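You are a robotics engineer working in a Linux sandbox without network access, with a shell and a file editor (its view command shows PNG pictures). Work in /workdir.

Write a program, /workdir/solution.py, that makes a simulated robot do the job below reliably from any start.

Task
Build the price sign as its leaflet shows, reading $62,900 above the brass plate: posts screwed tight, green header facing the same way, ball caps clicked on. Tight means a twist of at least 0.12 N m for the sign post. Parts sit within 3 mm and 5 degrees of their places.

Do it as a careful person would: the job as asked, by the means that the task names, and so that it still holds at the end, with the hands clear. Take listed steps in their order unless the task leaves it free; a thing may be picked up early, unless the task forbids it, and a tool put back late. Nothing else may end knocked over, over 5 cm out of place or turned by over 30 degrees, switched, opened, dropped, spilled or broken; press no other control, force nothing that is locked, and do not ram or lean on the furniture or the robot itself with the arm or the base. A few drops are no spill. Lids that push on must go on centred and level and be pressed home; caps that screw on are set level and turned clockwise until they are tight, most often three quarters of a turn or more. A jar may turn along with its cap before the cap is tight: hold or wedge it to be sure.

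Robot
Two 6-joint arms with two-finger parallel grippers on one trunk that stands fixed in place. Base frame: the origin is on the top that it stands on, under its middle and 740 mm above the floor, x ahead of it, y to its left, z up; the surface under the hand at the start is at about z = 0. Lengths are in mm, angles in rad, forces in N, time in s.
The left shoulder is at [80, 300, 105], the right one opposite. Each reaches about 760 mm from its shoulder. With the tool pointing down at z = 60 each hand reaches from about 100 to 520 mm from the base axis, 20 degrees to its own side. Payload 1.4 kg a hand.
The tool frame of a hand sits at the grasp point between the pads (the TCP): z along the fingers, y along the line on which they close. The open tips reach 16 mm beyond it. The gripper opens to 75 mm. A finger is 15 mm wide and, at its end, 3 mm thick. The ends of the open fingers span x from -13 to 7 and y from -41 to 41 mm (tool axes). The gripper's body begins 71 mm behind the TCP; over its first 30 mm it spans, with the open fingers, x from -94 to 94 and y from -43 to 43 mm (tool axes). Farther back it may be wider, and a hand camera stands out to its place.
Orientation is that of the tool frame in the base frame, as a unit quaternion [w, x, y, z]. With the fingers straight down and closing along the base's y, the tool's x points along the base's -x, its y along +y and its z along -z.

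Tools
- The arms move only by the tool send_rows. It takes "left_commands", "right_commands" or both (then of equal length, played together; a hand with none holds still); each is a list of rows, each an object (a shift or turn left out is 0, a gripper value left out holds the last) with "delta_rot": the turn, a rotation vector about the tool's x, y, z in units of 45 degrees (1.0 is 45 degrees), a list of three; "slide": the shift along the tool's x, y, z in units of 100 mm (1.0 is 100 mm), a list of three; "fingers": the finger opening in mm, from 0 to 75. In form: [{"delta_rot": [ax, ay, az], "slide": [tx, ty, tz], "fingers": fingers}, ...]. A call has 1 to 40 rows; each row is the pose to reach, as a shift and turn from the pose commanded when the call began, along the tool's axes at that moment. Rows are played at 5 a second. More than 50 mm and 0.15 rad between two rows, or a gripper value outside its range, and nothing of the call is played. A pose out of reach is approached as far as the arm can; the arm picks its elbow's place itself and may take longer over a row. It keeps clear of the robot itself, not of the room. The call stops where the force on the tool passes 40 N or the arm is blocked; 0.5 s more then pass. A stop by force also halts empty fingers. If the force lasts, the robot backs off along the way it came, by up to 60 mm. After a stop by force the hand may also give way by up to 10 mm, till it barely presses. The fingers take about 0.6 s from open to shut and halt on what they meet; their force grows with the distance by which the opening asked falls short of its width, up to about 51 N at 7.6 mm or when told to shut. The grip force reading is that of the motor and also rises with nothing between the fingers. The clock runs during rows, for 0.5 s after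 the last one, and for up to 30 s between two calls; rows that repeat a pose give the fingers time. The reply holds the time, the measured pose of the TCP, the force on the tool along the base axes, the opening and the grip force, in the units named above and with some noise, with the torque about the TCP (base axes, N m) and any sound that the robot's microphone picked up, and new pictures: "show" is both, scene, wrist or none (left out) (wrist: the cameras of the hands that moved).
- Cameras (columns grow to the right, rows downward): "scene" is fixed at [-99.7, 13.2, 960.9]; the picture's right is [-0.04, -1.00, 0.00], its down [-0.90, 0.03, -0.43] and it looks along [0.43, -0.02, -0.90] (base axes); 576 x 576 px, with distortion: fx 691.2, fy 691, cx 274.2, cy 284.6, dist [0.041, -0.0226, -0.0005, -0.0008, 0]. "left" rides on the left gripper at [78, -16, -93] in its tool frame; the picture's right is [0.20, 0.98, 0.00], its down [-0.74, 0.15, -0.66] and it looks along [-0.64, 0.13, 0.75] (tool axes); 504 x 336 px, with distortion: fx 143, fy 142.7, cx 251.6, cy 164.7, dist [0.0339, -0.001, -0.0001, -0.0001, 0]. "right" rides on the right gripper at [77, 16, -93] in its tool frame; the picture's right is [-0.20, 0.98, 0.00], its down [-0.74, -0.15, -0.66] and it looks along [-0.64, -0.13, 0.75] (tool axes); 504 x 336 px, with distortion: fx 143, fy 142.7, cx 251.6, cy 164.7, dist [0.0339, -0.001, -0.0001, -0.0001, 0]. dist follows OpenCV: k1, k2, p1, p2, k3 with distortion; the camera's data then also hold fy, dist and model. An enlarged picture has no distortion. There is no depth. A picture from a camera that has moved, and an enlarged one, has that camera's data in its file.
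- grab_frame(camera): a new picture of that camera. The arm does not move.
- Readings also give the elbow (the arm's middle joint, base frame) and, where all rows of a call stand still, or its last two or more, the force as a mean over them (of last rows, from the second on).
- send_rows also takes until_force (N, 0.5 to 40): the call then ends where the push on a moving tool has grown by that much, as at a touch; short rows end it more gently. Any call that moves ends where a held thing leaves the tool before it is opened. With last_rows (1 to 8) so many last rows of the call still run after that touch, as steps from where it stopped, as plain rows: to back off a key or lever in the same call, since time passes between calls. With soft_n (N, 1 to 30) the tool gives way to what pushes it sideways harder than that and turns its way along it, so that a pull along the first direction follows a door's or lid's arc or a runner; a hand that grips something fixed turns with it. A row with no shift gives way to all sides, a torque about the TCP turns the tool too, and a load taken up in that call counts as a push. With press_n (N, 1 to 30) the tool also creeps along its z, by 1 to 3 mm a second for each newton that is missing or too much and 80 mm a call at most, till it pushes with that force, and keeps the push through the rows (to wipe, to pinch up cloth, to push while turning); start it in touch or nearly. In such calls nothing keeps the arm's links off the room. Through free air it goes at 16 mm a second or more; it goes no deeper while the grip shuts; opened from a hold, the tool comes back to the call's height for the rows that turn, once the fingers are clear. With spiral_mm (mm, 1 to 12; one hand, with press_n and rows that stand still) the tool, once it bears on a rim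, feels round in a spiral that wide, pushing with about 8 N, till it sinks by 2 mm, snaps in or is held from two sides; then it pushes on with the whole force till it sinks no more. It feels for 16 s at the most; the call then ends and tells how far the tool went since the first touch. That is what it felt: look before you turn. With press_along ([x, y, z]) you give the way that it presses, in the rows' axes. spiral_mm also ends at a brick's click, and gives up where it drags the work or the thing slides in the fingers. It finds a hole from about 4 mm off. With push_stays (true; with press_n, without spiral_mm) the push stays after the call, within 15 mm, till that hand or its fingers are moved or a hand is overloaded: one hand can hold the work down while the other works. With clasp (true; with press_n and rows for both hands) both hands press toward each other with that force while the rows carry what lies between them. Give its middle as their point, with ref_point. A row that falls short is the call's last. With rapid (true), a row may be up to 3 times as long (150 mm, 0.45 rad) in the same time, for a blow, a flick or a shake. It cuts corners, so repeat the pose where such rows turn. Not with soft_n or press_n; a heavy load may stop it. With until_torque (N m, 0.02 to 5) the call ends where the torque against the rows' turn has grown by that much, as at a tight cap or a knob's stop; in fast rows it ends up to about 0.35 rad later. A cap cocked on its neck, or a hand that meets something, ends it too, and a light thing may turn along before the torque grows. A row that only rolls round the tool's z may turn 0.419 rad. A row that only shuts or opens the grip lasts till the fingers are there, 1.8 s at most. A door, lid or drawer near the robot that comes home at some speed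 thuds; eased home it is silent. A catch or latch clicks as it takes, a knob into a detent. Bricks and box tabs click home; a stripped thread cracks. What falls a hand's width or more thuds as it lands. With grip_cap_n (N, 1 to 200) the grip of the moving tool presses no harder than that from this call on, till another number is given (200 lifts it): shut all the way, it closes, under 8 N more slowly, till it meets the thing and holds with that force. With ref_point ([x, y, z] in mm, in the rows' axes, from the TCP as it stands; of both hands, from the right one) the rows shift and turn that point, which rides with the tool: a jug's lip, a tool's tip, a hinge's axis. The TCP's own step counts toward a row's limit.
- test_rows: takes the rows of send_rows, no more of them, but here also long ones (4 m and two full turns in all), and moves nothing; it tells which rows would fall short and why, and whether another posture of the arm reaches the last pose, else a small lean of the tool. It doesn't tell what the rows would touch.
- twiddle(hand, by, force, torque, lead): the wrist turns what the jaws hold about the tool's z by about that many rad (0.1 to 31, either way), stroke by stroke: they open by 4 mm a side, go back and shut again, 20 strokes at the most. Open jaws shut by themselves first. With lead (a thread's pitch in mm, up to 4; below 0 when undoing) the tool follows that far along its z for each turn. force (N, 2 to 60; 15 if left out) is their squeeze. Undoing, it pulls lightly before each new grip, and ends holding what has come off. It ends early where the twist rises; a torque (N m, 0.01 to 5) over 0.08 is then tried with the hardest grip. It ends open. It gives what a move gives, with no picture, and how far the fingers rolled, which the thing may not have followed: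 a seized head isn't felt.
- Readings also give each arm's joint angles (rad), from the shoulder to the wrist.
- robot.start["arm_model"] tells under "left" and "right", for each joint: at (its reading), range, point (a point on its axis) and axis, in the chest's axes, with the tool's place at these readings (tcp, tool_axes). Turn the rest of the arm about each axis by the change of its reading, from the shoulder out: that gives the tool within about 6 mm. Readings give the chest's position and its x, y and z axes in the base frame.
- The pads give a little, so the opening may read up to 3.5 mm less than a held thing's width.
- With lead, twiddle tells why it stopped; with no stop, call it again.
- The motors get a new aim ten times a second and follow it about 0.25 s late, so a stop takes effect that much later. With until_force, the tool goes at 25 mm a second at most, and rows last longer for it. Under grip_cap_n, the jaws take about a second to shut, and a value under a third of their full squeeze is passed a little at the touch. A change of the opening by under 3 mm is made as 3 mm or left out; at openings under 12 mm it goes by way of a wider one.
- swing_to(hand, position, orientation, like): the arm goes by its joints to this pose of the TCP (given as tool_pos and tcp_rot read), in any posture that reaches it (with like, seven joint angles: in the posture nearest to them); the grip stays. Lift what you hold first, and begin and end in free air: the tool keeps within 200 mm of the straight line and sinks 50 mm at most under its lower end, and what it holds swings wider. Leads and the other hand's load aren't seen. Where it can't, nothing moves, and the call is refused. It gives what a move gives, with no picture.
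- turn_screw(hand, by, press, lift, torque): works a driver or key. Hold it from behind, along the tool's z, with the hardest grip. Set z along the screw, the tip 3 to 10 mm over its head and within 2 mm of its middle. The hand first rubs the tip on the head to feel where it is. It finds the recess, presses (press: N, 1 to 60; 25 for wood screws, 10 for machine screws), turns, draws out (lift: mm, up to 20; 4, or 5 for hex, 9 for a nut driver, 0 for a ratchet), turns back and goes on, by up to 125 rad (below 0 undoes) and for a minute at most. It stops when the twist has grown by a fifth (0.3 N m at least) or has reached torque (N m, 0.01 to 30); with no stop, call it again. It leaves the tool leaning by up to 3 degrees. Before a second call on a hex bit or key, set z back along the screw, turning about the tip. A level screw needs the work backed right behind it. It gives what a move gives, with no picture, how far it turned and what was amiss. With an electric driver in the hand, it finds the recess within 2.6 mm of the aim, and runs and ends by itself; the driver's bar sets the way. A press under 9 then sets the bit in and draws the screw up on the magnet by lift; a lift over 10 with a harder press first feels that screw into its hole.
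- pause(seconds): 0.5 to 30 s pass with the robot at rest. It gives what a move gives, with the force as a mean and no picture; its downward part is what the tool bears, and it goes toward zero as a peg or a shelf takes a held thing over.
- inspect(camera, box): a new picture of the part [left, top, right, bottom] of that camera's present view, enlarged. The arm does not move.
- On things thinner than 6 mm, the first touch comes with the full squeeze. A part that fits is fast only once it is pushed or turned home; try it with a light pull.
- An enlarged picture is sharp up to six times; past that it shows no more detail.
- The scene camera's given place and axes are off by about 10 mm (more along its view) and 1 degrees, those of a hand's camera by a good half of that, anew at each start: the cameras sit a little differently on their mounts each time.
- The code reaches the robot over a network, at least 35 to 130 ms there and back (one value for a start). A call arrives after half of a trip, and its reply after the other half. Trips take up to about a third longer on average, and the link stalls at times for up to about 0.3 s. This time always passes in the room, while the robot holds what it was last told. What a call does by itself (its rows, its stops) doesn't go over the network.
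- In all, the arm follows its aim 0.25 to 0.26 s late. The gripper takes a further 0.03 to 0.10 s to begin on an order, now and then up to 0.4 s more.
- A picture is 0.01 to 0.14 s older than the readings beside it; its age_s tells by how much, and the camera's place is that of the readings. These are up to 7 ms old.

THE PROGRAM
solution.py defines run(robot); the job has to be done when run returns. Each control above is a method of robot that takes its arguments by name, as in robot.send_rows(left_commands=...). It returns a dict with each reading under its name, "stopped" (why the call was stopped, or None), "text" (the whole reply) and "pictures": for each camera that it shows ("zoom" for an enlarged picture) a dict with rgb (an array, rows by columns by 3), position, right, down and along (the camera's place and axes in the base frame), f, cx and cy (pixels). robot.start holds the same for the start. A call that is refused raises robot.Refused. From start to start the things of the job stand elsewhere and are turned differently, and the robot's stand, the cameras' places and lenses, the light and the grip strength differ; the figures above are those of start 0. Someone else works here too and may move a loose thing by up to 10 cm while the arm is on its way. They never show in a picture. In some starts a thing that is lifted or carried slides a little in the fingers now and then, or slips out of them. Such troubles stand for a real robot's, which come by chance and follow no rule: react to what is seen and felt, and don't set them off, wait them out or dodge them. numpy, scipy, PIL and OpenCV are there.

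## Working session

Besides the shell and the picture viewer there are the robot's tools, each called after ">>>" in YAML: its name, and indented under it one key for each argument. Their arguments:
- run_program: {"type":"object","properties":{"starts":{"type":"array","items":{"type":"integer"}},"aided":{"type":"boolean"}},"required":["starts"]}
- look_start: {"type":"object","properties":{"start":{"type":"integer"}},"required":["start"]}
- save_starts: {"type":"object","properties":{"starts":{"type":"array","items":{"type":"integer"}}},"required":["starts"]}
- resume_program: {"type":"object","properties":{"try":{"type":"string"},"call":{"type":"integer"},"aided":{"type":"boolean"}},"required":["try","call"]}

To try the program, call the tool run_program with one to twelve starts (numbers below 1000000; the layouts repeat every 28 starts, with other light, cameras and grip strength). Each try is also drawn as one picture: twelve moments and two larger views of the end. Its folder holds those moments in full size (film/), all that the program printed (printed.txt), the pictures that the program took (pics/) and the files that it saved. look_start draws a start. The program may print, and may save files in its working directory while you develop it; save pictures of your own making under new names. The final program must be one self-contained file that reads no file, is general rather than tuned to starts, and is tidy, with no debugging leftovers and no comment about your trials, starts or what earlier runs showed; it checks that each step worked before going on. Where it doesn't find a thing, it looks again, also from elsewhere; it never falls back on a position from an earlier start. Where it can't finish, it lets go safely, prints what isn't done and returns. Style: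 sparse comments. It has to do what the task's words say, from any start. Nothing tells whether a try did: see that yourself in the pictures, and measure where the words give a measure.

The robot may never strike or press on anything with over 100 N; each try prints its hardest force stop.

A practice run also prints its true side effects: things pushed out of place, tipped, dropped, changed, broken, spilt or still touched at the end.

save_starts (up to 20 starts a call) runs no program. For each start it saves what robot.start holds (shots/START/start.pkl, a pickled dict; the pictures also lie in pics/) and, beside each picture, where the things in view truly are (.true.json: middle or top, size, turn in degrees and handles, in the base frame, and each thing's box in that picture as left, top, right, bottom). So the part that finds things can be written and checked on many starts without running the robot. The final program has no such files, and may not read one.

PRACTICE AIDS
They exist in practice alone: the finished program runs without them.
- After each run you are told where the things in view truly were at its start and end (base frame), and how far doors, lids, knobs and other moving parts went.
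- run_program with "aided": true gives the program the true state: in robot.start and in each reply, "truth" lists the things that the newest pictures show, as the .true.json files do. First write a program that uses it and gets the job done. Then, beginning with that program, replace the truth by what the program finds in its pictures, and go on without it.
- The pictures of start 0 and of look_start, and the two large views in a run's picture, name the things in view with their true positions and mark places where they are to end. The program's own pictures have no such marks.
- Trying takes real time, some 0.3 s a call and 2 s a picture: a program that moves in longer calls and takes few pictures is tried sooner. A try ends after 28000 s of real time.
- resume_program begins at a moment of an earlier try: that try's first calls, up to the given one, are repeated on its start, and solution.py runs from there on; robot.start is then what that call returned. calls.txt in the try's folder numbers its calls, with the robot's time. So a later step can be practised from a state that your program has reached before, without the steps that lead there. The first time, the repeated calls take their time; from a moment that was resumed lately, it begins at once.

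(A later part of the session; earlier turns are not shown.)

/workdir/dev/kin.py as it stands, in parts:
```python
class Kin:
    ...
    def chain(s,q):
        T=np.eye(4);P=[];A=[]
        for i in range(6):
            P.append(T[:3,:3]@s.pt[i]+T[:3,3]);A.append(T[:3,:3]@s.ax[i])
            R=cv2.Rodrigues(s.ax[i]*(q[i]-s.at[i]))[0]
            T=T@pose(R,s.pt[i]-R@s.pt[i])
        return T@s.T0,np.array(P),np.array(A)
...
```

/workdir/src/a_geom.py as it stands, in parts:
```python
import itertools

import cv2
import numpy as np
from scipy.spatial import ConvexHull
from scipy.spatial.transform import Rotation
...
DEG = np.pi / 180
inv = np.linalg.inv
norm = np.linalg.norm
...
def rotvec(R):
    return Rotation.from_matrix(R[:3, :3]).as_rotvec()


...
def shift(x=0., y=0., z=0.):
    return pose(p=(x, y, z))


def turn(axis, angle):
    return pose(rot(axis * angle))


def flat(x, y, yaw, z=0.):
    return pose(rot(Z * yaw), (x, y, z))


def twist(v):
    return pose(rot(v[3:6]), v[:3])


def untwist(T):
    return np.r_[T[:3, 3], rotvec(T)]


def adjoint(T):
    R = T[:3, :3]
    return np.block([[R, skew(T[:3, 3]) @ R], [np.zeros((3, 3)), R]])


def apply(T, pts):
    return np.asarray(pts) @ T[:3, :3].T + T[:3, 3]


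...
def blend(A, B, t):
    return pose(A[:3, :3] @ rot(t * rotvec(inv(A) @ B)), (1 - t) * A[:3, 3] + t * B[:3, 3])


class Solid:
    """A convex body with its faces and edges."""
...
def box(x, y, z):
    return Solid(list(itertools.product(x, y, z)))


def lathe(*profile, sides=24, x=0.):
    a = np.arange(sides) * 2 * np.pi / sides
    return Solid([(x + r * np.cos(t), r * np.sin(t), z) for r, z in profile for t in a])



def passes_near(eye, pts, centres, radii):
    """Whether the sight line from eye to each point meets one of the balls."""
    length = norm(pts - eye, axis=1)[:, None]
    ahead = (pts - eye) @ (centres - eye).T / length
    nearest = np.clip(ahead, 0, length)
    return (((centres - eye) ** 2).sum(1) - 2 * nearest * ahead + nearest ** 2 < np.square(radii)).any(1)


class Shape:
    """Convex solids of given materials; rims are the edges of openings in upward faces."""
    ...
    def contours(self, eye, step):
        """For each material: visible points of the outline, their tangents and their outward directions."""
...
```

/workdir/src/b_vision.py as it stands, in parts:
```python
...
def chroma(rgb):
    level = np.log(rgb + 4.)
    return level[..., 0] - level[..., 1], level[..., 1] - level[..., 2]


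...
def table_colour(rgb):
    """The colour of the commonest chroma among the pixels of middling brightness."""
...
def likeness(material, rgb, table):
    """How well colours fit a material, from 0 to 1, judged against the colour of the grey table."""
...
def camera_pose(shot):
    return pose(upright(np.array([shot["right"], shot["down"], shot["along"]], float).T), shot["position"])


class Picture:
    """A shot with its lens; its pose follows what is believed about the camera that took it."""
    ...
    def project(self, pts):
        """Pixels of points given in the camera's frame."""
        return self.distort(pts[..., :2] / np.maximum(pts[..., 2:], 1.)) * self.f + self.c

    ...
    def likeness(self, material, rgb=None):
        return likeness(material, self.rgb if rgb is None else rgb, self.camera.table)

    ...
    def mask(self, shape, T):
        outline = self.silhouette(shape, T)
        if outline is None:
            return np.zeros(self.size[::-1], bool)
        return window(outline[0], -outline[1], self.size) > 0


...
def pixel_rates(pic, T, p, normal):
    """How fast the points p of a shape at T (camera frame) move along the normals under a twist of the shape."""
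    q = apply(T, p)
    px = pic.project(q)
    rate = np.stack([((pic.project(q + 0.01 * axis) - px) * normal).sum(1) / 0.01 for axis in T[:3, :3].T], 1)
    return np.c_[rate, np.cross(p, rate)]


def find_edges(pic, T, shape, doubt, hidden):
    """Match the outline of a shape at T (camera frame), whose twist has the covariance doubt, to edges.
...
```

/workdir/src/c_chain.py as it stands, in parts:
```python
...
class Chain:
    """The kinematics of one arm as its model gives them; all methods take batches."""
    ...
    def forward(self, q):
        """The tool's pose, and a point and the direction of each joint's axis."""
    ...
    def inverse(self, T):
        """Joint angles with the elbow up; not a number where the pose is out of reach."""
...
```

```bash
cd /workdir; cat > src/d_parts.py <<'E'


# ---------------------------------------------------------------- the parts and the gripper

PRICE = "$62900"
PLINTH_TOP, SLOT_FLOOR, RACK_FLOOR, STUD_X = 26, 13.5, 5, 162
POST_SHOULDER, POST_TOP, BAR = 69, 93, 12
DOWN = pose(np.diag([-1., 1, -1]))

Grasp = namedtuple("Grasp", "pose width cost")
Kind = namedtuple("Kind", "name shape rests grasps round", defaults=((), False))


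def slot_rims(count, pitch, z):
    rims = []
    for x, s in itertools.product((np.arange(count) - (count - 1) / 2) * pitch, (-1, 1)):
        rims.append([(x - 21.6, s * 4.6, z), (x + 21.6, s * 4.6, z), -s * Y])
        rims.append([(x + s * 21.6, -4.6, z), (x + s * 21.6, 4.6, z), -s * X])
    return rims


def lying(shape, T, count):
    """A resting pose on the table and the headings to try for it."""
    return shift(z=-apply(T, shape.pts)[:, 2].min()) @ T, np.arange(count) * 2 * np.pi / count


def grasps(z, width, tilts, spins=(0,), back=0., cost=0.):
    """Grasps round the point z of a part's axis, from its top, tilted about the closing line."""
    return [Grasp(shift(z=z) @ turn(Z, spin * DEG) @ DOWN @ turn(Y, tilt * DEG) @ shift(z=-back), width,
                  cost + (tilt / 45) ** 2 * (not back)) for spin in spins for tilt in tilts]


def make_kinds():
    level, along = np.eye(4), np.arange(0, 180, 4) * DEG
    plinth = Shape((box((-180, 180), (-36, 36), (0, PLINTH_TOP)), "red"),
                   *[(lathe((4, PLINTH_TOP), (4, 36.5), (3, 38), x=x), "brass") for x in (-STUD_X, STUD_X)],
                   rims=slot_rims(6, 47, PLINTH_TOP))
    rack = Shape((box((-215, 215), (-25, 25), (0, 16)), "wood"), rims=slot_rims(8, 52, 16))
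    leaflet = Shape((Solid([(x, y + t, z) for x in (-210, 210) for t in (0, 3) for y, z in ((0, 0), (130, 266))]), "paper"))
    tile = Shape((box((-21, 21), (-4, 4), (0, 66)), "white"))
    gable = Solid([(x, y, z) for y in (-4, 4) for x, z in ((-125, BAR), (125, BAR), (125, 44), (-125, 44), (0, 80))])
    header = Shape((box((-180, 180), (-16, 16), (0, BAR)), "green"), (gable, "green"))
    post = Shape((lathe((10, 0), (10, POST_SHOULDER)), "brass"),
                 (lathe((4, POST_SHOULDER), (4, 91.5), (3, POST_TOP)), "brass"))
    cap = Shape((lathe((10.4, 0), (10.4, 12.5), (7, 16)), "brass"),
                (lathe((7, 15), (12.3, 22), (12.5, 27.5), (9.5, 32), (3, 36)), "brass"))
    return (Kind("plinth", plinth, [(level, along)]),
            Kind("rack", rack, [(level, along)]),
            Kind("leaflet", leaflet, [(level, np.arange(-120, -59, 4) * DEG)]),
            Kind("tile", tile, [lying(tile, turn(X, np.pi / 2), 16)], grasps(60, 8, (0, -15, 15, -30, 30), (0, 180))),
            Kind("header", header, [(level, along)], grasps(58, 8, (0, -12, 12, -24, 24, -36, 36), (0, 180))),
            Kind("post", post, [(level, [0]), lying(post, turn(Y, np.pi / 2), 24)],
                 grasps(66, 20, [0]) + grasps(45, 20, (-55, 55, -90, 90), back=8, cost=1), True),
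            Kind("cap", cap, [lying(cap, turn(Y, 85 * DEG), 24), (level, [0])],
                 grasps(24.5, 25, (0, -50, 50, -60, 60, -85, 85), back=7), True))


PLINTH, RACK, LEAFLET, TILE, HEADER, POST, CAP = make_kinds()


def finger_kind(side):
    def section(z, back, front, thick, bevel):
        return [(back, 0, z), (front + bevel, side * min(bevel, 1), z), (front, side * thick, z),
                (back, side * min(thick, 5), z)]

    tip, middle, root = section(16, -5.5, 6, 3, 0), section(-13, -26.5, 7, 8, 3), section(-35, -37, 8, 16.5, 0)
    return Kind("finger", Shape((Solid(tip + middle), "dark"), (Solid(middle + root), "dark")), ())


FINGERS = {side: finger_kind(side) for side in (-1, 1)}
FINGER_BALLS = np.array([(x, y, z, r) for z, y, r, xs in (
    (14, 1.5, 2, (-4, 4)), (7, 2, 3, (-9, 4)), (-1, 3, 3.5, (-14, -5, 4)), (-13, 4, 5, (-22, -9, 4)),
    (-24, 6, 7, (-26, -12, 2)), (-37, 8, 9, (-31, -15, 0)), (-56, 8, 13, (-58, -32, -4))) for x in xs], float)
PALM_BALLS = np.array([(-43 + 36 * np.cos(a), 29 * np.sin(a), -86, 16) for a in np.arange(8) * np.pi / 4]
                      + [(-43, 0, -118, 44), (25, 0, -100, 16), (50, 0, -100, 16)])
TRUNK = Shape((lathe((50, 0), (50, 900), sides=8), "dark"))
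E
cat > src/e_belief.py <<'E'


# ---------------------------------------------------------------- what is believed about poses

class Belief:
    """A Kalman filter over the errors of all frames: cameras, arms and things. It is also the world's frame."""

    pose = np.eye(4)

    def __init__(self):
        self.x, self.P = np.zeros(0), np.zeros((0, 0))

    def rates(self):
        return np.zeros((6, len(self.x)))

    def enrol(self, count):
        self.x, self.P = np.pad(self.x, (0, count)), np.pad(self.P, (0, count))
        return np.arange(len(self.x) - count, len(self.x))

    def fade(self, at, keep, sigma):
        """Keep that share of some errors and add new doubt to them."""
        self.x[at] *= keep
        self.P[at] *= np.reshape(keep, (-1, 1))
        self.P[:, at] *= keep
        self.P[at, at] += np.square(sigma)

    def observe(self, pictures, things, blockers, doubt=None):
        """Learn from the outlines of things; tells for each thing in view whether it is where it was believed."""
        prior, verdict, things = self.x, {}, list(things)
        while things:
            self.x = prior
            P, shares = self.align(pictures, things, blockers, doubt)
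            log("  saw", {t.name: round(s, 2) for t, s in shares.items()})  #dbg
            worst = min(shares, key=shares.get, default=None)
            if worst is None or shares[worst] > 0.4:
                self.P = P
                return verdict | dict.fromkeys(shares, True)
            verdict[worst] = False
            things = [thing for thing in shares if thing is not worst]
        self.x = prior
        return verdict

    def align(self, pictures, things, blockers, doubt):
        prior, P, shares = self.x, self.P, {}
        for width in (1, 0.65, 0.4, 0.22, 0.1, 0.03):
            placed = [(blocker, blocker.pose) for blocker in blockers]
            terms = [Sighting(pic, thing, placed, width, doubt) for pic in pictures for thing in things]
            things = [thing for thing in things if sum(t.sought for t in terms if t.thing is thing) >= 12]
            terms = [term for term in terms if term.thing in things]
            if not terms:
                self.x = prior
                return self.P, {}
            for tight in (1, 0.6, 0.4):
                H, weight, pull, blur = zip(*(term.linearise(tight) for term in terms))
                H, weight, blur = np.vstack(H), block_diag(*weight), np.diag(np.concatenate(blur) ** 2)
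                gain = self.P @ H.T @ inv(np.eye(len(H)) + weight @ (H @ self.P @ H.T + blur))
                self.x = prior + gain @ (weight @ H @ (self.x - prior) - np.concatenate(pull))
            P = self.P - gain @ weight @ H @ self.P
        for thing in things:
            mine = [term for term in terms if term.thing is thing]
            shares[thing] = sum(term.fitting() for term in mine) / sum(term.sought for term in mine)
        return (P + P.T) / 2, shares


class Sighting:
    """The edges that one picture shows of one thing."""

    def __init__(self, pic, thing, blockers, width, doubt):
        self.pic, self.thing = pic, thing
        T, H = self.relative()
        doubt = H @ thing.belief.P @ H.T if doubt is None else np.diag(np.square(doubt))
        eye, place = pic.pose[:3, 3], thing.pose

        def hidden(pts):
            pts = apply(place, pts)
            return np.any([b.hides(B, eye, pts) for b, B in blockers if b is not thing] + [np.zeros(len(pts))], 0)

        found, self.sought = find_edges(pic, T, thing.shape, doubt * width ** 2, hidden)
        self.p, self.px, self.normal = found[:3]
        self.reach, self.scatter = found[3][:, 0], found[4][:, 0]

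    def relative(self):
        """The thing's pose in the camera's frame, and how its twist there depends on the errors."""
        T = self.thing.pose
        return inv(self.pic.pose) @ T, adjoint(inv(T)) @ (self.thing.rates() - self.pic.camera.rates())

    def misfit(self, T):
        return ((self.pic.project(apply(T, self.p)) - self.px) * self.normal).sum(1)

    def linearise(self, tight):
        T, H = self.relative()
        r, J = self.misfit(T), pixel_rates(self.pic, T, self.p, self.normal)
        spread = np.maximum(self.scatter, 0.3 * tight * self.reach)
        w = 1 / (1 + (r / (1.5 * spread)) ** 2) ** 2 / (2.5 * spread) ** 2
        blur = 0.08 + 0.15 * norm(T[:3, 3]) / self.pic.f[0]
        return H, J.T @ (w[:, None] * J), J.T @ (w * r), blur * np.repeat([1, 1 / self.thing.shape.radius], 3)

    def fitting(self):
        return (np.abs(self.misfit(self.relative()[0])) < 3 * self.scatter).sum()


def doubts(x, y, z, about_x, about_y, about_z):
    return np.array([x, y, z, about_x * DEG, about_y * DEG, about_z * DEG])


def on_table(slide, spin):
    return doubts(slide, slide, 0, 0, 0, spin)


class Frame:
    """A pose that rides on a parent frame; its error is a twist along the parent's axes about a pivot."""

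    def __init__(self, belief):
        self.belief, self.at, self.parent = belief, belief.enrol(6), None

    def attach(self, parent, rel, sigma, pivot=None):
        self.parent, self.pivot = parent, shift(*(rel[:3, 3] if pivot is None else pivot))
        self.rest = inv(self.pivot) @ rel
        self.belief.fade(self.at, 0, sigma)

    def loosen(self, sigma):
        self.belief.fade(self.at, 1, sigma)

    @property
    def rel(self):
        return self.pivot @ twist(self.belief.x[self.at]) @ self.rest

    @property
    def pose(self):
        return self.parent.pose @ self.rel

    def rates(self):
        """How the world twist of this frame depends on the errors."""
        J = self.parent.rates()
        J[:, self.at] = adjoint(self.parent.pose @ self.pivot @ shift(*self.belief.x[self.at[:3]]))
        return J


class Thing(Frame):
    def __init__(self, belief, kind, name=None):
        super().__init__(belief)
        self.kind, self.shape, self.name = kind, kind.shape, name or kind.name

    def hides(self, T, eye, pts):
        back = inv(T)
        return self.shape.hides(apply(back, eye), apply(back, pts))


class Camera(Frame):
    """The scene camera, or the camera of an arm."""

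    def __init__(self, belief, name, shot, arm=None):
        super().__init__(belief)
        self.name, self.arm, self.table = name, arm, table_colour(shot["rgb"])
        given = camera_pose(shot)
        if arm:
            self.attach(arm, inv(arm.read) @ given, doubts(6, 6, 6, 0.6, 0.6, 0.6))
        else:
            self.attach(belief, given, doubts(10, 10, 16, 1, 1, 1))
        self.lens = Picture(shot, self)

    def nominal(self):
        return (self.arm.read if self.arm else np.eye(4)) @ self.pivot @ self.rest
E
cat > src/f_arm.py <<'E'


# ---------------------------------------------------------------- an arm

class Arm:
    """One arm: its readings, how it truly stands beside them, and its moves. Poses and angles are true ones."""

    PLAY = 0.003

    def __init__(self, robot, belief, side):
        self.robot, self.belief, self.name = robot, belief, side
        self.chain = Chain(robot.start, side)
        self.offset, self.sag, self.play = (belief.enrol(6) for _ in range(3))
        belief.fade(self.offset, 0, [0.025, 0.025, 0.025, 0.04, 0.04, 0.04])
        belief.fade(self.sag, 0, 0.02)
        belief.fade(self.play, 0, self.PLAY)
        self.fingers = {s: Thing(belief, kind) for s, kind in FINGERS.items()}
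        self.read_q = self.held = self.cache = None
        self.take(robot.start)
        self.camera = Camera(belief, side, robot.start["pictures"][side], self)

    def take(self, reply):
        def reading(key):
            return np.array(reply[f"{self.name}_{key}"], float)

        self.read = pose(Rotation.from_quat(np.roll(reading("tcp_rot"), -1)).as_matrix(), reading("tool_pos"))
        self.gap, self.force, self.moment = float(reading("finger_gap")), reading("wrist_force"), reading("moment")
        coarse, fine = reading("joint angles")[Chain.JOINTS], self.chain.inverse(self.read)
        q = fine if np.abs(fine - coarse).max() < 0.05 else coarse
        if self.read_q is not None:
            keep = np.exp(-np.abs(q - self.read_q) / 0.5 - norm(q - self.read_q) / 2)
            self.belief.fade(self.play, keep, self.PLAY * np.sqrt(1 - keep ** 2))
        self.read_q, self.load = q, self.loads(q)
        for s, finger in self.fingers.items():
            finger.attach(self, shift(y=s * self.gap / 2), 0)
        return reply

    def loads(self, q):
        """The weight's lever on each joint, roughly 1 at full reach."""
        T, points, axes = self.chain.forward(q)
        masses = [(T[..., :3, :3] @ [-40, 0, -110] + T[..., :3, 3], 6),
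                  ((points[..., 2, :] + points[..., 3, :]) / 2, 3), ((points[..., 1, :] + points[..., 2, :]) / 2, 2)]
        return sum((np.cross(at[..., None, :] - points, -Z) * axes).sum(-1) * (np.arange(6) < joints)
                   for at, joints in masses) / 400

    def bend(self, load):
        x = self.belief.x
        return x[self.offset] + x[self.sag] * load + x[self.play]

    @property
    def q(self):
        return self.read_q + self.bend(self.load)

    def stance(self):
        q = self.q
        if self.cache is None or (self.cache[0] != q).any():
            self.cache = q, self.chain.forward(q), {}
        return self.cache[1]

    @property
    def pose(self):
        return self.stance()[0]

    def rates(self):
        _, points, axes = self.stance()
        screws = np.c_[np.cross(points, axes), axes].T
        J = self.belief.rates()
        J[:, self.offset], J[:, self.sag], J[:, self.play] = screws, screws * self.load, screws
        return J

    def readings_for(self, q):
        return q - self.bend(self.loads(q - self.bend(self.load)))

    def margin(self, q):
        return self.chain.margin(self.readings_for(q))

    def balls(self, q, gap):
        """Centres and radii of balls that enclose the gripper and the links; the fingers come first."""
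        T, points, _ = self.chain.forward(q)
        tool = np.vstack([(FINGER_BALLS + [0, gap / 2, 0, 0]) * [1, s, 1, 1] for s in (-1, 1)]
                         + [PALM_BALLS, [*self.camera.rel[:3, 3], 23]])
        links = [points[..., j, :] * (1 - t) + points[..., j + 1, :] * t
                 for j, steps in ((1, 4), (2, 5), (3, 2), (4, 1)) for t in np.arange(steps) / steps]
        centres = tool[:, :3] @ np.swapaxes(T[..., :3, :3], -1, -2) + T[..., None, :3, 3]
        return np.concatenate([centres, np.stack(links, -2)], -2), np.r_[tool[:, 3], np.full(len(links), 48)]

    def hides(self, _, eye, pts):
        self.stance()
        if self.gap not in self.cache[2]:
            self.cache[2][self.gap] = self.balls(self.q, self.gap)
        centres, radii = self.cache[2][self.gap]
        keep = (radii > 8) & (norm(centres - eye, axis=1) > radii + 20)
        return passes_near(eye, pts, centres[keep], radii[keep] + 0.008 * norm(centres[keep] - eye, axis=1))

    def send(self, rows, fingers=None, **options):
        """Play rows, given as poses relative to the tool as it stands."""
        commands = [{"delta_rot": (rotvec(D) * 4 / np.pi).tolist(), "slide": (D[:3, 3] / 100).tolist()} for D in rows]
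        if fingers is not None:
            for command in commands:
                command["fingers"] = float(np.clip(fingers, 0, 75))
        reply = self.take(self.robot.send_rows(**{f"{self.name}_commands": commands}, **options))
        log(f"  {self.name} {len(rows)} rows", options, "at", self.pose[:3, 3].round(1), "F", self.force, "M", self.moment, "gap", self.gap, reply["stopped"], reply["clock"])  #dbg
        return reply

    def rows_to(self, qs):
        return inv(self.chain.forward(self.read_q)[0]) @ self.chain.forward(self.readings_for(qs))[0]

    def follow(self, path, **options):
        """Go through a list of joint angles; returns the last reply."""
        fine = np.vstack([np.linspace(a, b, int(np.abs(b - a).max() / 0.01) + 2) for a, b in zip(path, path[1:])])
        T = self.chain.forward(fine)[0]
        steps = np.maximum(norm(np.diff(T[:, :3, 3], axis=0), axis=1) / 32, norm(np.diff(T[:, :3, :3], axis=0), axis=(1, 2)) / 0.15)
        way = np.r_[0, np.cumsum(steps)]
        count = int(way[-1]) + 1
        marks = np.r_[np.linspace(0, way[-1], count + 1)[1:-1], way[-1] - min(0.3, way[-1] / count / 2), way[-1]]
        qs = np.stack([np.interp(marks, way, angles) for angles in fine.T], 1)
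        parts = np.array_split(qs, (len(qs) - 1) // 24 + 1)
        for part in parts:
            rows = self.rows_to(part)
            rows = np.concatenate([between(np.eye(4), rows[0], 40), rows[1:]])
            reply = self.send(rows, **{k: v for k, v in options.items() if k != "show" or part is parts[-1]})
            if reply["stopped"]:
                break
        return reply

    def move(self, T, step=25., hold=0, **options):
        """Go straight to a pose nearby."""
        goal = self.rows_to(self.chain.inverse(T))
        if np.isnan(goal).any():
            goal = inv(self.pose) @ T
        return self.send(between(np.eye(4), goal, step) + [goal] * hold, **options)

    def grip(self, gap, **options):
        return self.send([np.eye(4)] * 3, fingers=gap, **options)


def between(A, B, step):
    """Poses from just after A to B, at most step mm apart."""
    count = int(max(norm(B[:3, 3] - A[:3, 3]) / step, norm(rotvec(inv(A) @ B)) / 0.12)) + 1
    return [blend(A, B, t) for t in np.arange(1, count + 1) / count]
E
python3 - <<'E'
s=open('/workdir/src/a_geom.py').read()
s=s.replace("import itertools\n\n","import itertools\nfrom collections import namedtuple\n\n").replace("from scipy.spatial import ConvexHull","from scipy.linalg import block_diag\nfrom scipy.spatial import ConvexHull")
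open('/workdir/src/a_geom.py','w').write(s)
E
cat > dev/lib.py <<'E'
import pickle,json,sys,glob,time
for f in sorted(glob.glob('/workdir/src/[a-y]_*.py')): exec(compile(open(f).read(),f,'exec'))
np.set_printoptions(precision=2,suppress=True,linewidth=170)
VERBOSE=False
def log(*a):
    if VERBOSE: print(*a)
def snap(*a,**k): pass
def draw(pic,things,scale=1,gamma=.7):
    im=(255*(np.clip(pic.rgb,0,255)/255)**gamma).astype('u1')[...,::-1].copy()
    im=cv2.resize(im,None,fx=scale,fy=scale,interpolation=cv2.INTER_CUBIC)
    C=inv(pic.pose)
    for t in things:
        T=C@t.pose
        for m,p,_,o in t.shape.contours(inv(T)[:3,3],1.5):
            q=apply(T,p);q=q[q[:,2]>5]
            u=((pic.project(q)+.5)*scale-.5).round().astype(int)
            u=u[(u>=0).all(1)&(u[:,0]<im.shape[1])&(u[:,1]<im.shape[0])];im[u[:,1],u[:,0]]=(255,255,0)
    return im
def grid(ims,cols,path='/workdir/v/a.png'):
    h=max(i.shape[0] for i in ims);w=max(i.shape[1] for i in ims);rows=-(-len(ims)//cols)
    W=np.zeros((h*rows,w*min(cols,len(ims)),3),'u1')
    for k,i in enumerate(ims): W[k//cols*h:k//cols*h+i.shape[0],k%cols*w:k%cols*w+i.shape[1]]=i
    cv2.imwrite(path,W)
def truth(s):
    out=[]
    for c in ('scene','left','right'):
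        for t in json.load(open(f'/workdir/shots/{s}/pics/000_{c}.true.json'))['things']:
            if not any(t['name']==o['name'] and t['centre']==o['centre'] for o in out): out.append(t)
    return out
E
cat > dev/t14.py <<'E'
exec(open('dev/lib.py').read())
class R: pass
ims=[]
for run in ('006_start7','006_start4','006_start1'):
    d=pickle.load(open(f'runs/{run}/data.pkl','rb'));D=d['D'];st=d['start'];robot=R();robot.start=st
    tr={t['name']:t for t in st['truth']}
    B=Belief();arms={s:Arm(robot,B,s) for s in('left','right')}
    fl=lambda n:flat(*tr[n]['centre'][:2],tr[n]['yaw']*DEG)
    pl,rk,hd=Thing(B,PLINTH),Thing(B,RACK),Thing(B,HEADER)
    pl.attach(B,fl('sign plinth'),on_table(1,.5));hd.attach(B,fl('sign header'),on_table(1,.5))
    a,b=np.array(tr['nine tile']['centre']),np.array(tr['three tile']['centre'])
    rk.attach(B,flat(*(np.array(tr['dollar tile']['centre'])+tr['two tile']['centre'])[:2]/2,np.arctan2(*(b-a)[1::-1])),on_table(1,.5))
    tiles=[Thing(B,TILE) for k in range(8)]
    for k,t in enumerate(tiles): t.attach(rk,shift((k-3.5)*52,0,5),doubts(.4,.4,.2,1.5,.2,.7))
    def feed(A,x):
        s=A.name;A.take({s+'_tcp_rot':np.roll(Rotation.from_matrix(x['T'][:3,:3]).as_quat(),1),s+'_tool_pos':x['T'][:3,3],s+'_finger_gap':x['gap'],s+'_wrist_force':x['F'],s+'_moment':[0,0,0],s+'_joint angles':x['q']})
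    for side,A in arms.items():
        fs=list(A.fingers.values())
        for x in [x for x in D if x['tag']=='fing' and x['side']==side][:3]:
            feed(A,x);v=B.observe([Picture(x['pic'],A.camera)],fs,fs)
        print(run,side,'mount',B.x[A.camera.at][:3],B.x[A.camera.at][3:]/DEG,list(v.values()),np.sqrt(np.diag(B.P))[A.camera.at])
        raws=[x for x in D if x['tag']=='raw' and x['side']==side];zs=[x for x in D if x['tag']=='zoom' and x['side']==side]
        E=[];t0=time.time()
        for i,(a,b) in enumerate(zip(raws,zs)):
            feed(A,a);before=inv(pl.pose)@A.pose@shift(z=60)
            pics=[Picture(a['pic'],A.camera),Picture(b['pic'],A.camera)]
            VERBOSE=i in(0,14,18)
            v=B.observe(pics,[pl,rk,hd],[pl,rk,hd,A]+tiles+fs)
            E.append(untwist(inv(before)@inv(pl.pose)@A.pose@shift(z=60))*np.r_[1,1,1,57,57,57])
            if i in(0,18) and run=='006_start7': ims.append(draw(pics[0],[pl,rk,hd]+fs+tiles))
            if not all(v.values()): print(i,{k.name:w for k,w in v.items()})
        VERBOSE=False
        E=np.array(E);print(' first',E[0],'rms',np.sqrt((E[1:]**2).mean(0)),'max',np.abs(E[1:]).max(0),'%.2fs'%((time.time()-t0)/20))
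grid(ims,2)
E
python3 dev/t14.py 2>&1 | tail -50
```

```text
19 {'header': False, 'plinth': True, 'rack': True}
 first [-5.91  3.4  -0.64  1.59 -1.06  1.  ] rms [0.42 0.71 0.87 0.15 0.1  0.12] max [0.88 1.57 2.33 0.45 0.26 0.32] 0.25s
006_start1 left mount [-9.86  3.96 11.99] [ 0.3  -0.49  0.04] [True, True] [0.34 0.39 0.36 0.   0.   0.  ]
  saw {'plinth': np.float64(0.87), 'rack': np.float64(0.86), 'header': np.float64(0.36)}
  saw {'plinth': np.float64(0.87), 'rack': np.float64(0.86)}
0 {'header': False, 'plinth': True, 'rack': True}
1 {'header': False, 'plinth': True, 'rack': True}
2 {'header': False, 'plinth': True, 'rack': True}
3 {'header': False, 'plinth': True, 'rack': True}
4 {'header': False, 'plinth': True, 'rack': True}
5 {'header': False, 'plinth': True, 'rack': True}
6 {'header': False, 'plinth': True, 'rack': True}
7 {'header': False, 'plinth': True, 'rack': True}
8 {'header': False, 'plinth': True, 'rack': True}
9 {'header': False, 'plinth': True, 'rack': True}
10 {'header': False, 'plinth': True, 'rack': True}
11 {'header': False, 'plinth': True, 'rack': True}
12 {'header': False, 'plinth': True, 'rack': True}
13 {'header': False, 'plinth': True, 'rack': True}
  saw {'plinth': np.float64(0.97), 'rack': np.float64(0.89), 'header': np.float64(0.03)}
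  saw {'plinth': np.float64(0.97), 'rack': np.float64(0.89)}
14 {'header': False, 'plinth': True, 'rack': True}
15 {'header': False, 'plinth': True, 'rack': True}
16 {'header': False, 'plinth': True, 'rack': True}
17 {'header': False, 'plinth': True, 'rack': True}
  saw {'plinth': np.float64(0.87), 'rack': np.float64(0.72), 'header': np.float64(0.0)}
  saw {'plinth': np.float64(0.87), 'rack': np.float64(0.72)}
18 {'header': False, 'plinth': True, 'rack': True}
19 {'header': False, 'plinth': True, 'rack': True}
 first [-6.91 -3.35  0.2   0.25 -0.87  0.28] rms [0.55 0.78 0.55 0.11 0.08 0.15] max [1.87 1.66 1.68 0.3  0.26 0.32] 0.32s
006_start1 right mount [ 6.19 10.37 -6.73] [-0.19 -0.29  0.07] [False, True] [0.47 0.54 0.52 0.   0.   0.  ]
  saw {'plinth': np.float64(0.94), 'rack': np.float64(0.92), 'header': np.float64(0.41)}
2 {'header': False, 'plinth': True, 'rack': True}
3 {'header': False, 'plinth': True, 'rack': True}
4 {'header': False, 'plinth': True, 'rack': True}
5 {'header': False, 'plinth': True, 'rack': True}
9 {'header': False, 'plinth': True, 'rack': True}
10 {'header': False, 'plinth': True, 'rack': True}
12 {'header': False, 'plinth': True, 'rack': True}
  saw {'plinth': np.float64(0.93), 'rack': np.float64(0.96), 'header': np.float64(0.09)}
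  saw {'plinth': np.float64(0.93), 'rack': np.float64(0.96)}
14 {'header': False, 'plinth': True, 'rack': True}
15 {'header': False, 'plinth': True, 'rack': True}
16 {'header': False, 'plinth': True, 'rack': True}
17 {'header': False, 'plinth': True, 'rack': True}
  saw {'plinth': np.float64(0.96), 'rack': np.float64(0.99), 'header': np.float64(0.0)}
  saw {'plinth': np.float64(0.96), 'rack': np.float64(0.99)}
18 {'header': False, 'plinth': True, 'rack': True}
19 {'header': False, 'plinth': True, 'rack': True}
 first [-1.81  1.55  1.68 -0.49 -0.07 -0.58] rms [0.49 0.7  0.34 0.07 0.1  0.12] max [1.58 1.57 0.7  0.15 0.28 0.26] 0.28s
```

```bash
cd /workdir; sed -i "s/round(s, 2) for t/round(float(s), 2) for t/" src/e_belief.py; python3 dev/t14.py 2>&1 | grep -v "^[0-9]* {" | tail -40
```

```text
  saw {'plinth': 0.96, 'rack': 0.92, 'header': 0.33}
  saw {'plinth': 0.96, 'rack': 0.92}
  saw {'plinth': 0.83, 'rack': 0.97, 'header': 0.05}
  saw {'plinth': 0.83, 'rack': 0.97}
 first [ 2.4   5.48  0.77 -1.09  2.41  3.13] rms [0.92 0.85 0.45 0.09 0.16 0.14] max [3.   1.96 1.05 0.29 0.48 0.34] 0.25s
006_start7 right mount [-9.13 -2.03  8.6 ] [ 0.18 -0.31  0.22] [True, True] [0.37 0.43 0.39 0.   0.   0.  ]
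  saw {'plinth': 0.81, 'rack': 0.74, 'header': 0.52}
  saw {'plinth': 0.95, 'rack': 0.9, 'header': 0.47}
  saw {'plinth': 0.87, 'rack': 0.95, 'header': 0.19}
  saw {'plinth': 0.88, 'rack': 0.95}
 first [ 9.42  0.87  1.13 -2.13  2.25 -0.7 ] rms [0.84 0.91 0.49 0.15 0.16 0.14] max [2.77 2.89 1.29 0.48 0.49 0.25] 0.25s
006_start4 left mount [ 5.62  3.99 -6.13] [ 0.12 -0.52 -0.17] [True, True] [0.45 0.49 0.47 0.   0.   0.  ]
  saw {'plinth': 0.85, 'rack': 0.86, 'header': 0.59}
  saw {'plinth': 0.96, 'rack': 0.9, 'header': 0.21}
  saw {'plinth': 0.97, 'rack': 0.9}
  saw {'plinth': 0.8, 'rack': 0.94, 'header': 0.04}
  saw {'plinth': 0.8, 'rack': 0.95}
 first [ 7.31 -0.67  1.66  1.78  1.17 -0.63] rms [0.92 0.77 0.41 0.13 0.17 0.14] max [2.83 2.72 1.11 0.44 0.5  0.28] 0.24s
006_start4 right mount [1.95 1.29 8.53] [ 0.31 -0.61  0.4 ] [True, True] [0.4  0.42 0.44 0.   0.   0.  ]
  saw {'plinth': 0.93, 'rack': 0.77, 'header': 0.52}
  saw {'plinth': 0.95, 'rack': 0.9, 'header': 0.24}
  saw {'plinth': 0.95, 'rack': 0.89}
  saw {'plinth': 0.86, 'rack': 0.97, 'header': 0.0}
  saw {'plinth': 0.86, 'rack': 0.97}
 first [-5.91  3.4  -0.64  1.59 -1.06  1.  ] rms [0.42 0.71 0.87 0.15 0.1  0.12] max [0.88 1.57 2.33 0.45 0.26 0.32] 0.27s
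006_start1 left mount [-9.86  3.96 11.99] [ 0.3  -0.49  0.04] [True, True] [0.34 0.39 0.36 0.   0.   0.  ]
  saw {'plinth': 0.87, 'rack': 0.86, 'header': 0.36}
  saw {'plinth': 0.87, 'rack': 0.86}
  saw {'plinth': 0.97, 'rack': 0.89, 'header': 0.03}
  saw {'plinth': 0.97, 'rack': 0.89}
  saw {'plinth': 0.87, 'rack': 0.72, 'header': 0.0}
  saw {'plinth': 0.87, 'rack': 0.72}
 first [-6.91 -3.35  0.2   0.25 -0.87  0.28] rms [0.55 0.78 0.55 0.11 0.08 0.15] max [1.87 1.66 1.68 0.3  0.26 0.32] 0.35s
006_start1 right mount [ 6.19 10.37 -6.73] [-0.19 -0.29  0.07] [False, True] [0.47 0.54 0.52 0.   0.   0.  ]
  saw {'plinth': 0.94, 'rack': 0.93, 'header': 0.41}
  saw {'plinth': 0.93, 'rack': 0.96, 'header': 0.09}
  saw {'plinth': 0.93, 'rack': 0.96}
  saw {'plinth': 0.96, 'rack': 0.99, 'header': 0.0}
  saw {'plinth': 0.96, 'rack': 0.99}
 first [-1.81  1.55  1.68 -0.49 -0.07 -0.58] rms [0.49 0.7  0.34 0.07 0.1  0.12] max [1.58 1.57 0.7  0.15 0.28 0.26] 0.29s
```

View /workdir/v/a.png

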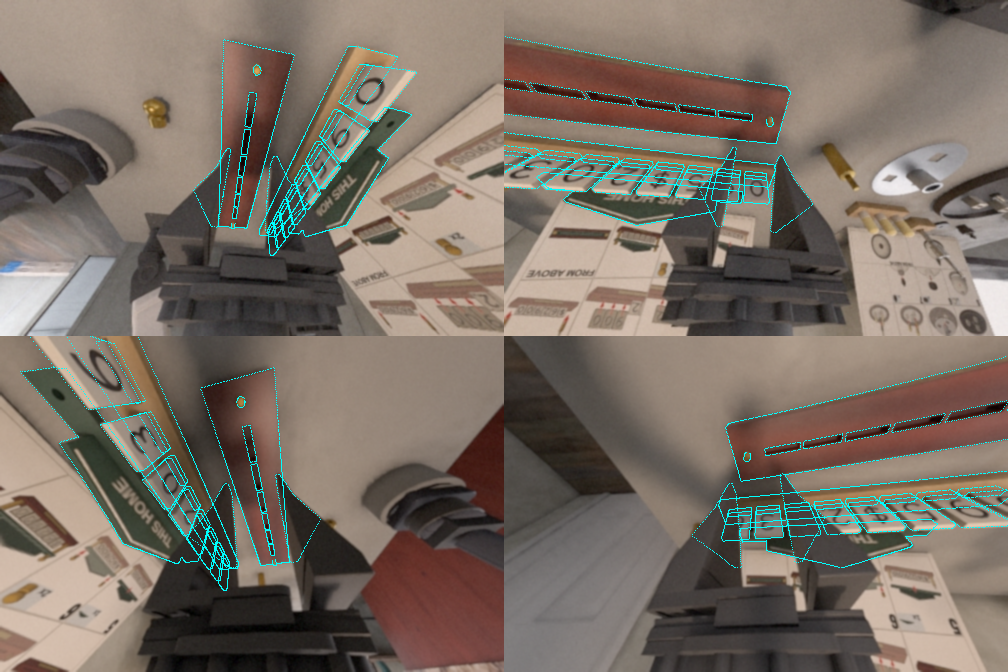

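```bash
cd /workdir; python3 - <<'E' 2>&1 | tail -40
s=open('dev/t14.py').read()
s=s.replace("            if not all(v.values()): print(i,{k.name:w for k,w in v.items()})","""            if i in(0,14,18):
                p=pics[0];m=cv2.erode(p.mask(hd.shape,hd.pose).astype('u1'),np.ones((5,5)))>0
                for t in tiles+fs+[rk]: m&=~p.mask(t.shape,t.pose)
                m[255:]=0
                u,w=(a-b for a,b in zip(chroma(p.rgb[m]),chroma(A.camera.table)))
                if m.any(): print(i,m.sum(),np.percentile(u,[10,50,70]),np.percentile(w,[10,50,90]),np.percentile(p.rgb[m].mean(1),[10,50]),A.camera.table,table_colour(p.rgb))
                if i==14 and side=='left': ims+=[draw(p,[hd]),cv2.cvtColor((p.likeness('green')*255).astype('u1'),8)]""").replace("VERBOSE=i in(0,14,18)","").replace("if i in(0,18) and run","if 0 and run").replace("print(run,side,'mount'","(run,side,'mount'").replace("print(' first'","(' first'")
exec(s)
E
```

```text
0 4152 [-0.32 -0.23 -0.08] [-0.04  0.14  0.21] [26.62 37.24] [129.02 111.2   96.76] [135.84 116.73 101.09]
14 7587 [-0.29 -0.22 -0.07] [0.04 0.14 0.21] [30.36 36.33] [129.02 111.2   96.76] [142.81 123.1  106.75]
18 2727 [-0.28 -0.08 -0.04] [-0.08  0.12  0.19] [31.18 36.9 ] [129.02 111.2   96.76] [125.02 107.68  93.88]
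0 8730 [-0.34 -0.25 -0.18] [0.03 0.13 0.18] [22.33 34.78] [125.87 106.76  91.08] [120.73 102.91  88.66]
18 2959 [-0.24 -0.06 -0.04] [-0.12  0.01  0.18] [26.79 38.57] [125.87 106.76  91.08] [122.63 104.28  89.21]
0 6166 [-0.34 -0.26 -0.2 ] [0.06 0.14 0.18] [29.68 46.33] [145.24 133.92 125.81] [145.46 134.27 125.61]
18 1898 [-0.26 -0.05 -0.03] [-0.1   0.01  0.15] [37.56 53.6 ] [145.24 133.92 125.81] [161.   149.55 140.79]
0 1988 [-0.27 -0.15 -0.08] [0.   0.11 0.16] [26.8  45.82] [143.96 129.28 116.38] [148.35 134.22 122.02]
14 4074 [-0.29 -0.2  -0.11] [0.03 0.11 0.16] [37.35 47.64] [143.96 129.28 116.38] [168.89 154.18 141.29]
18 2011 [-0.27 -0.12 -0.06] [0.02 0.11 0.17] [39.05 45.83] [143.96 129.28 116.38] [139.8  125.97 113.46]
0 2909 [-0.29 -0.16 -0.06] [0.05 0.14 0.19] [33.17 46.06] [134.21 123.36 108.12] [124.84 114.19  99.21]
14 3763 [-0.3  -0.2  -0.06] [0.04 0.11 0.18] [39.02 46.62] [134.21 123.36 108.12] [136.39 124.77 108.07]
18 1533 [-0.21 -0.06 -0.05] [-0.12 -0.08  0.16] [36.81 39.65] [134.21 123.36 108.12] [135.16 123.91 108.5 ]
0 4569 [-0.3  -0.23 -0.11] [0.04 0.14 0.2 ] [30.26 40.94] [152.25 134.84 115.04] [137.52 122.28 104.36]
18 1258 [-0.26 -0.05 -0.03] [-0.1   0.03  0.18] [36.55 48.11] [152.25 134.84 115.04] [141.65 126.22 107.73]
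```

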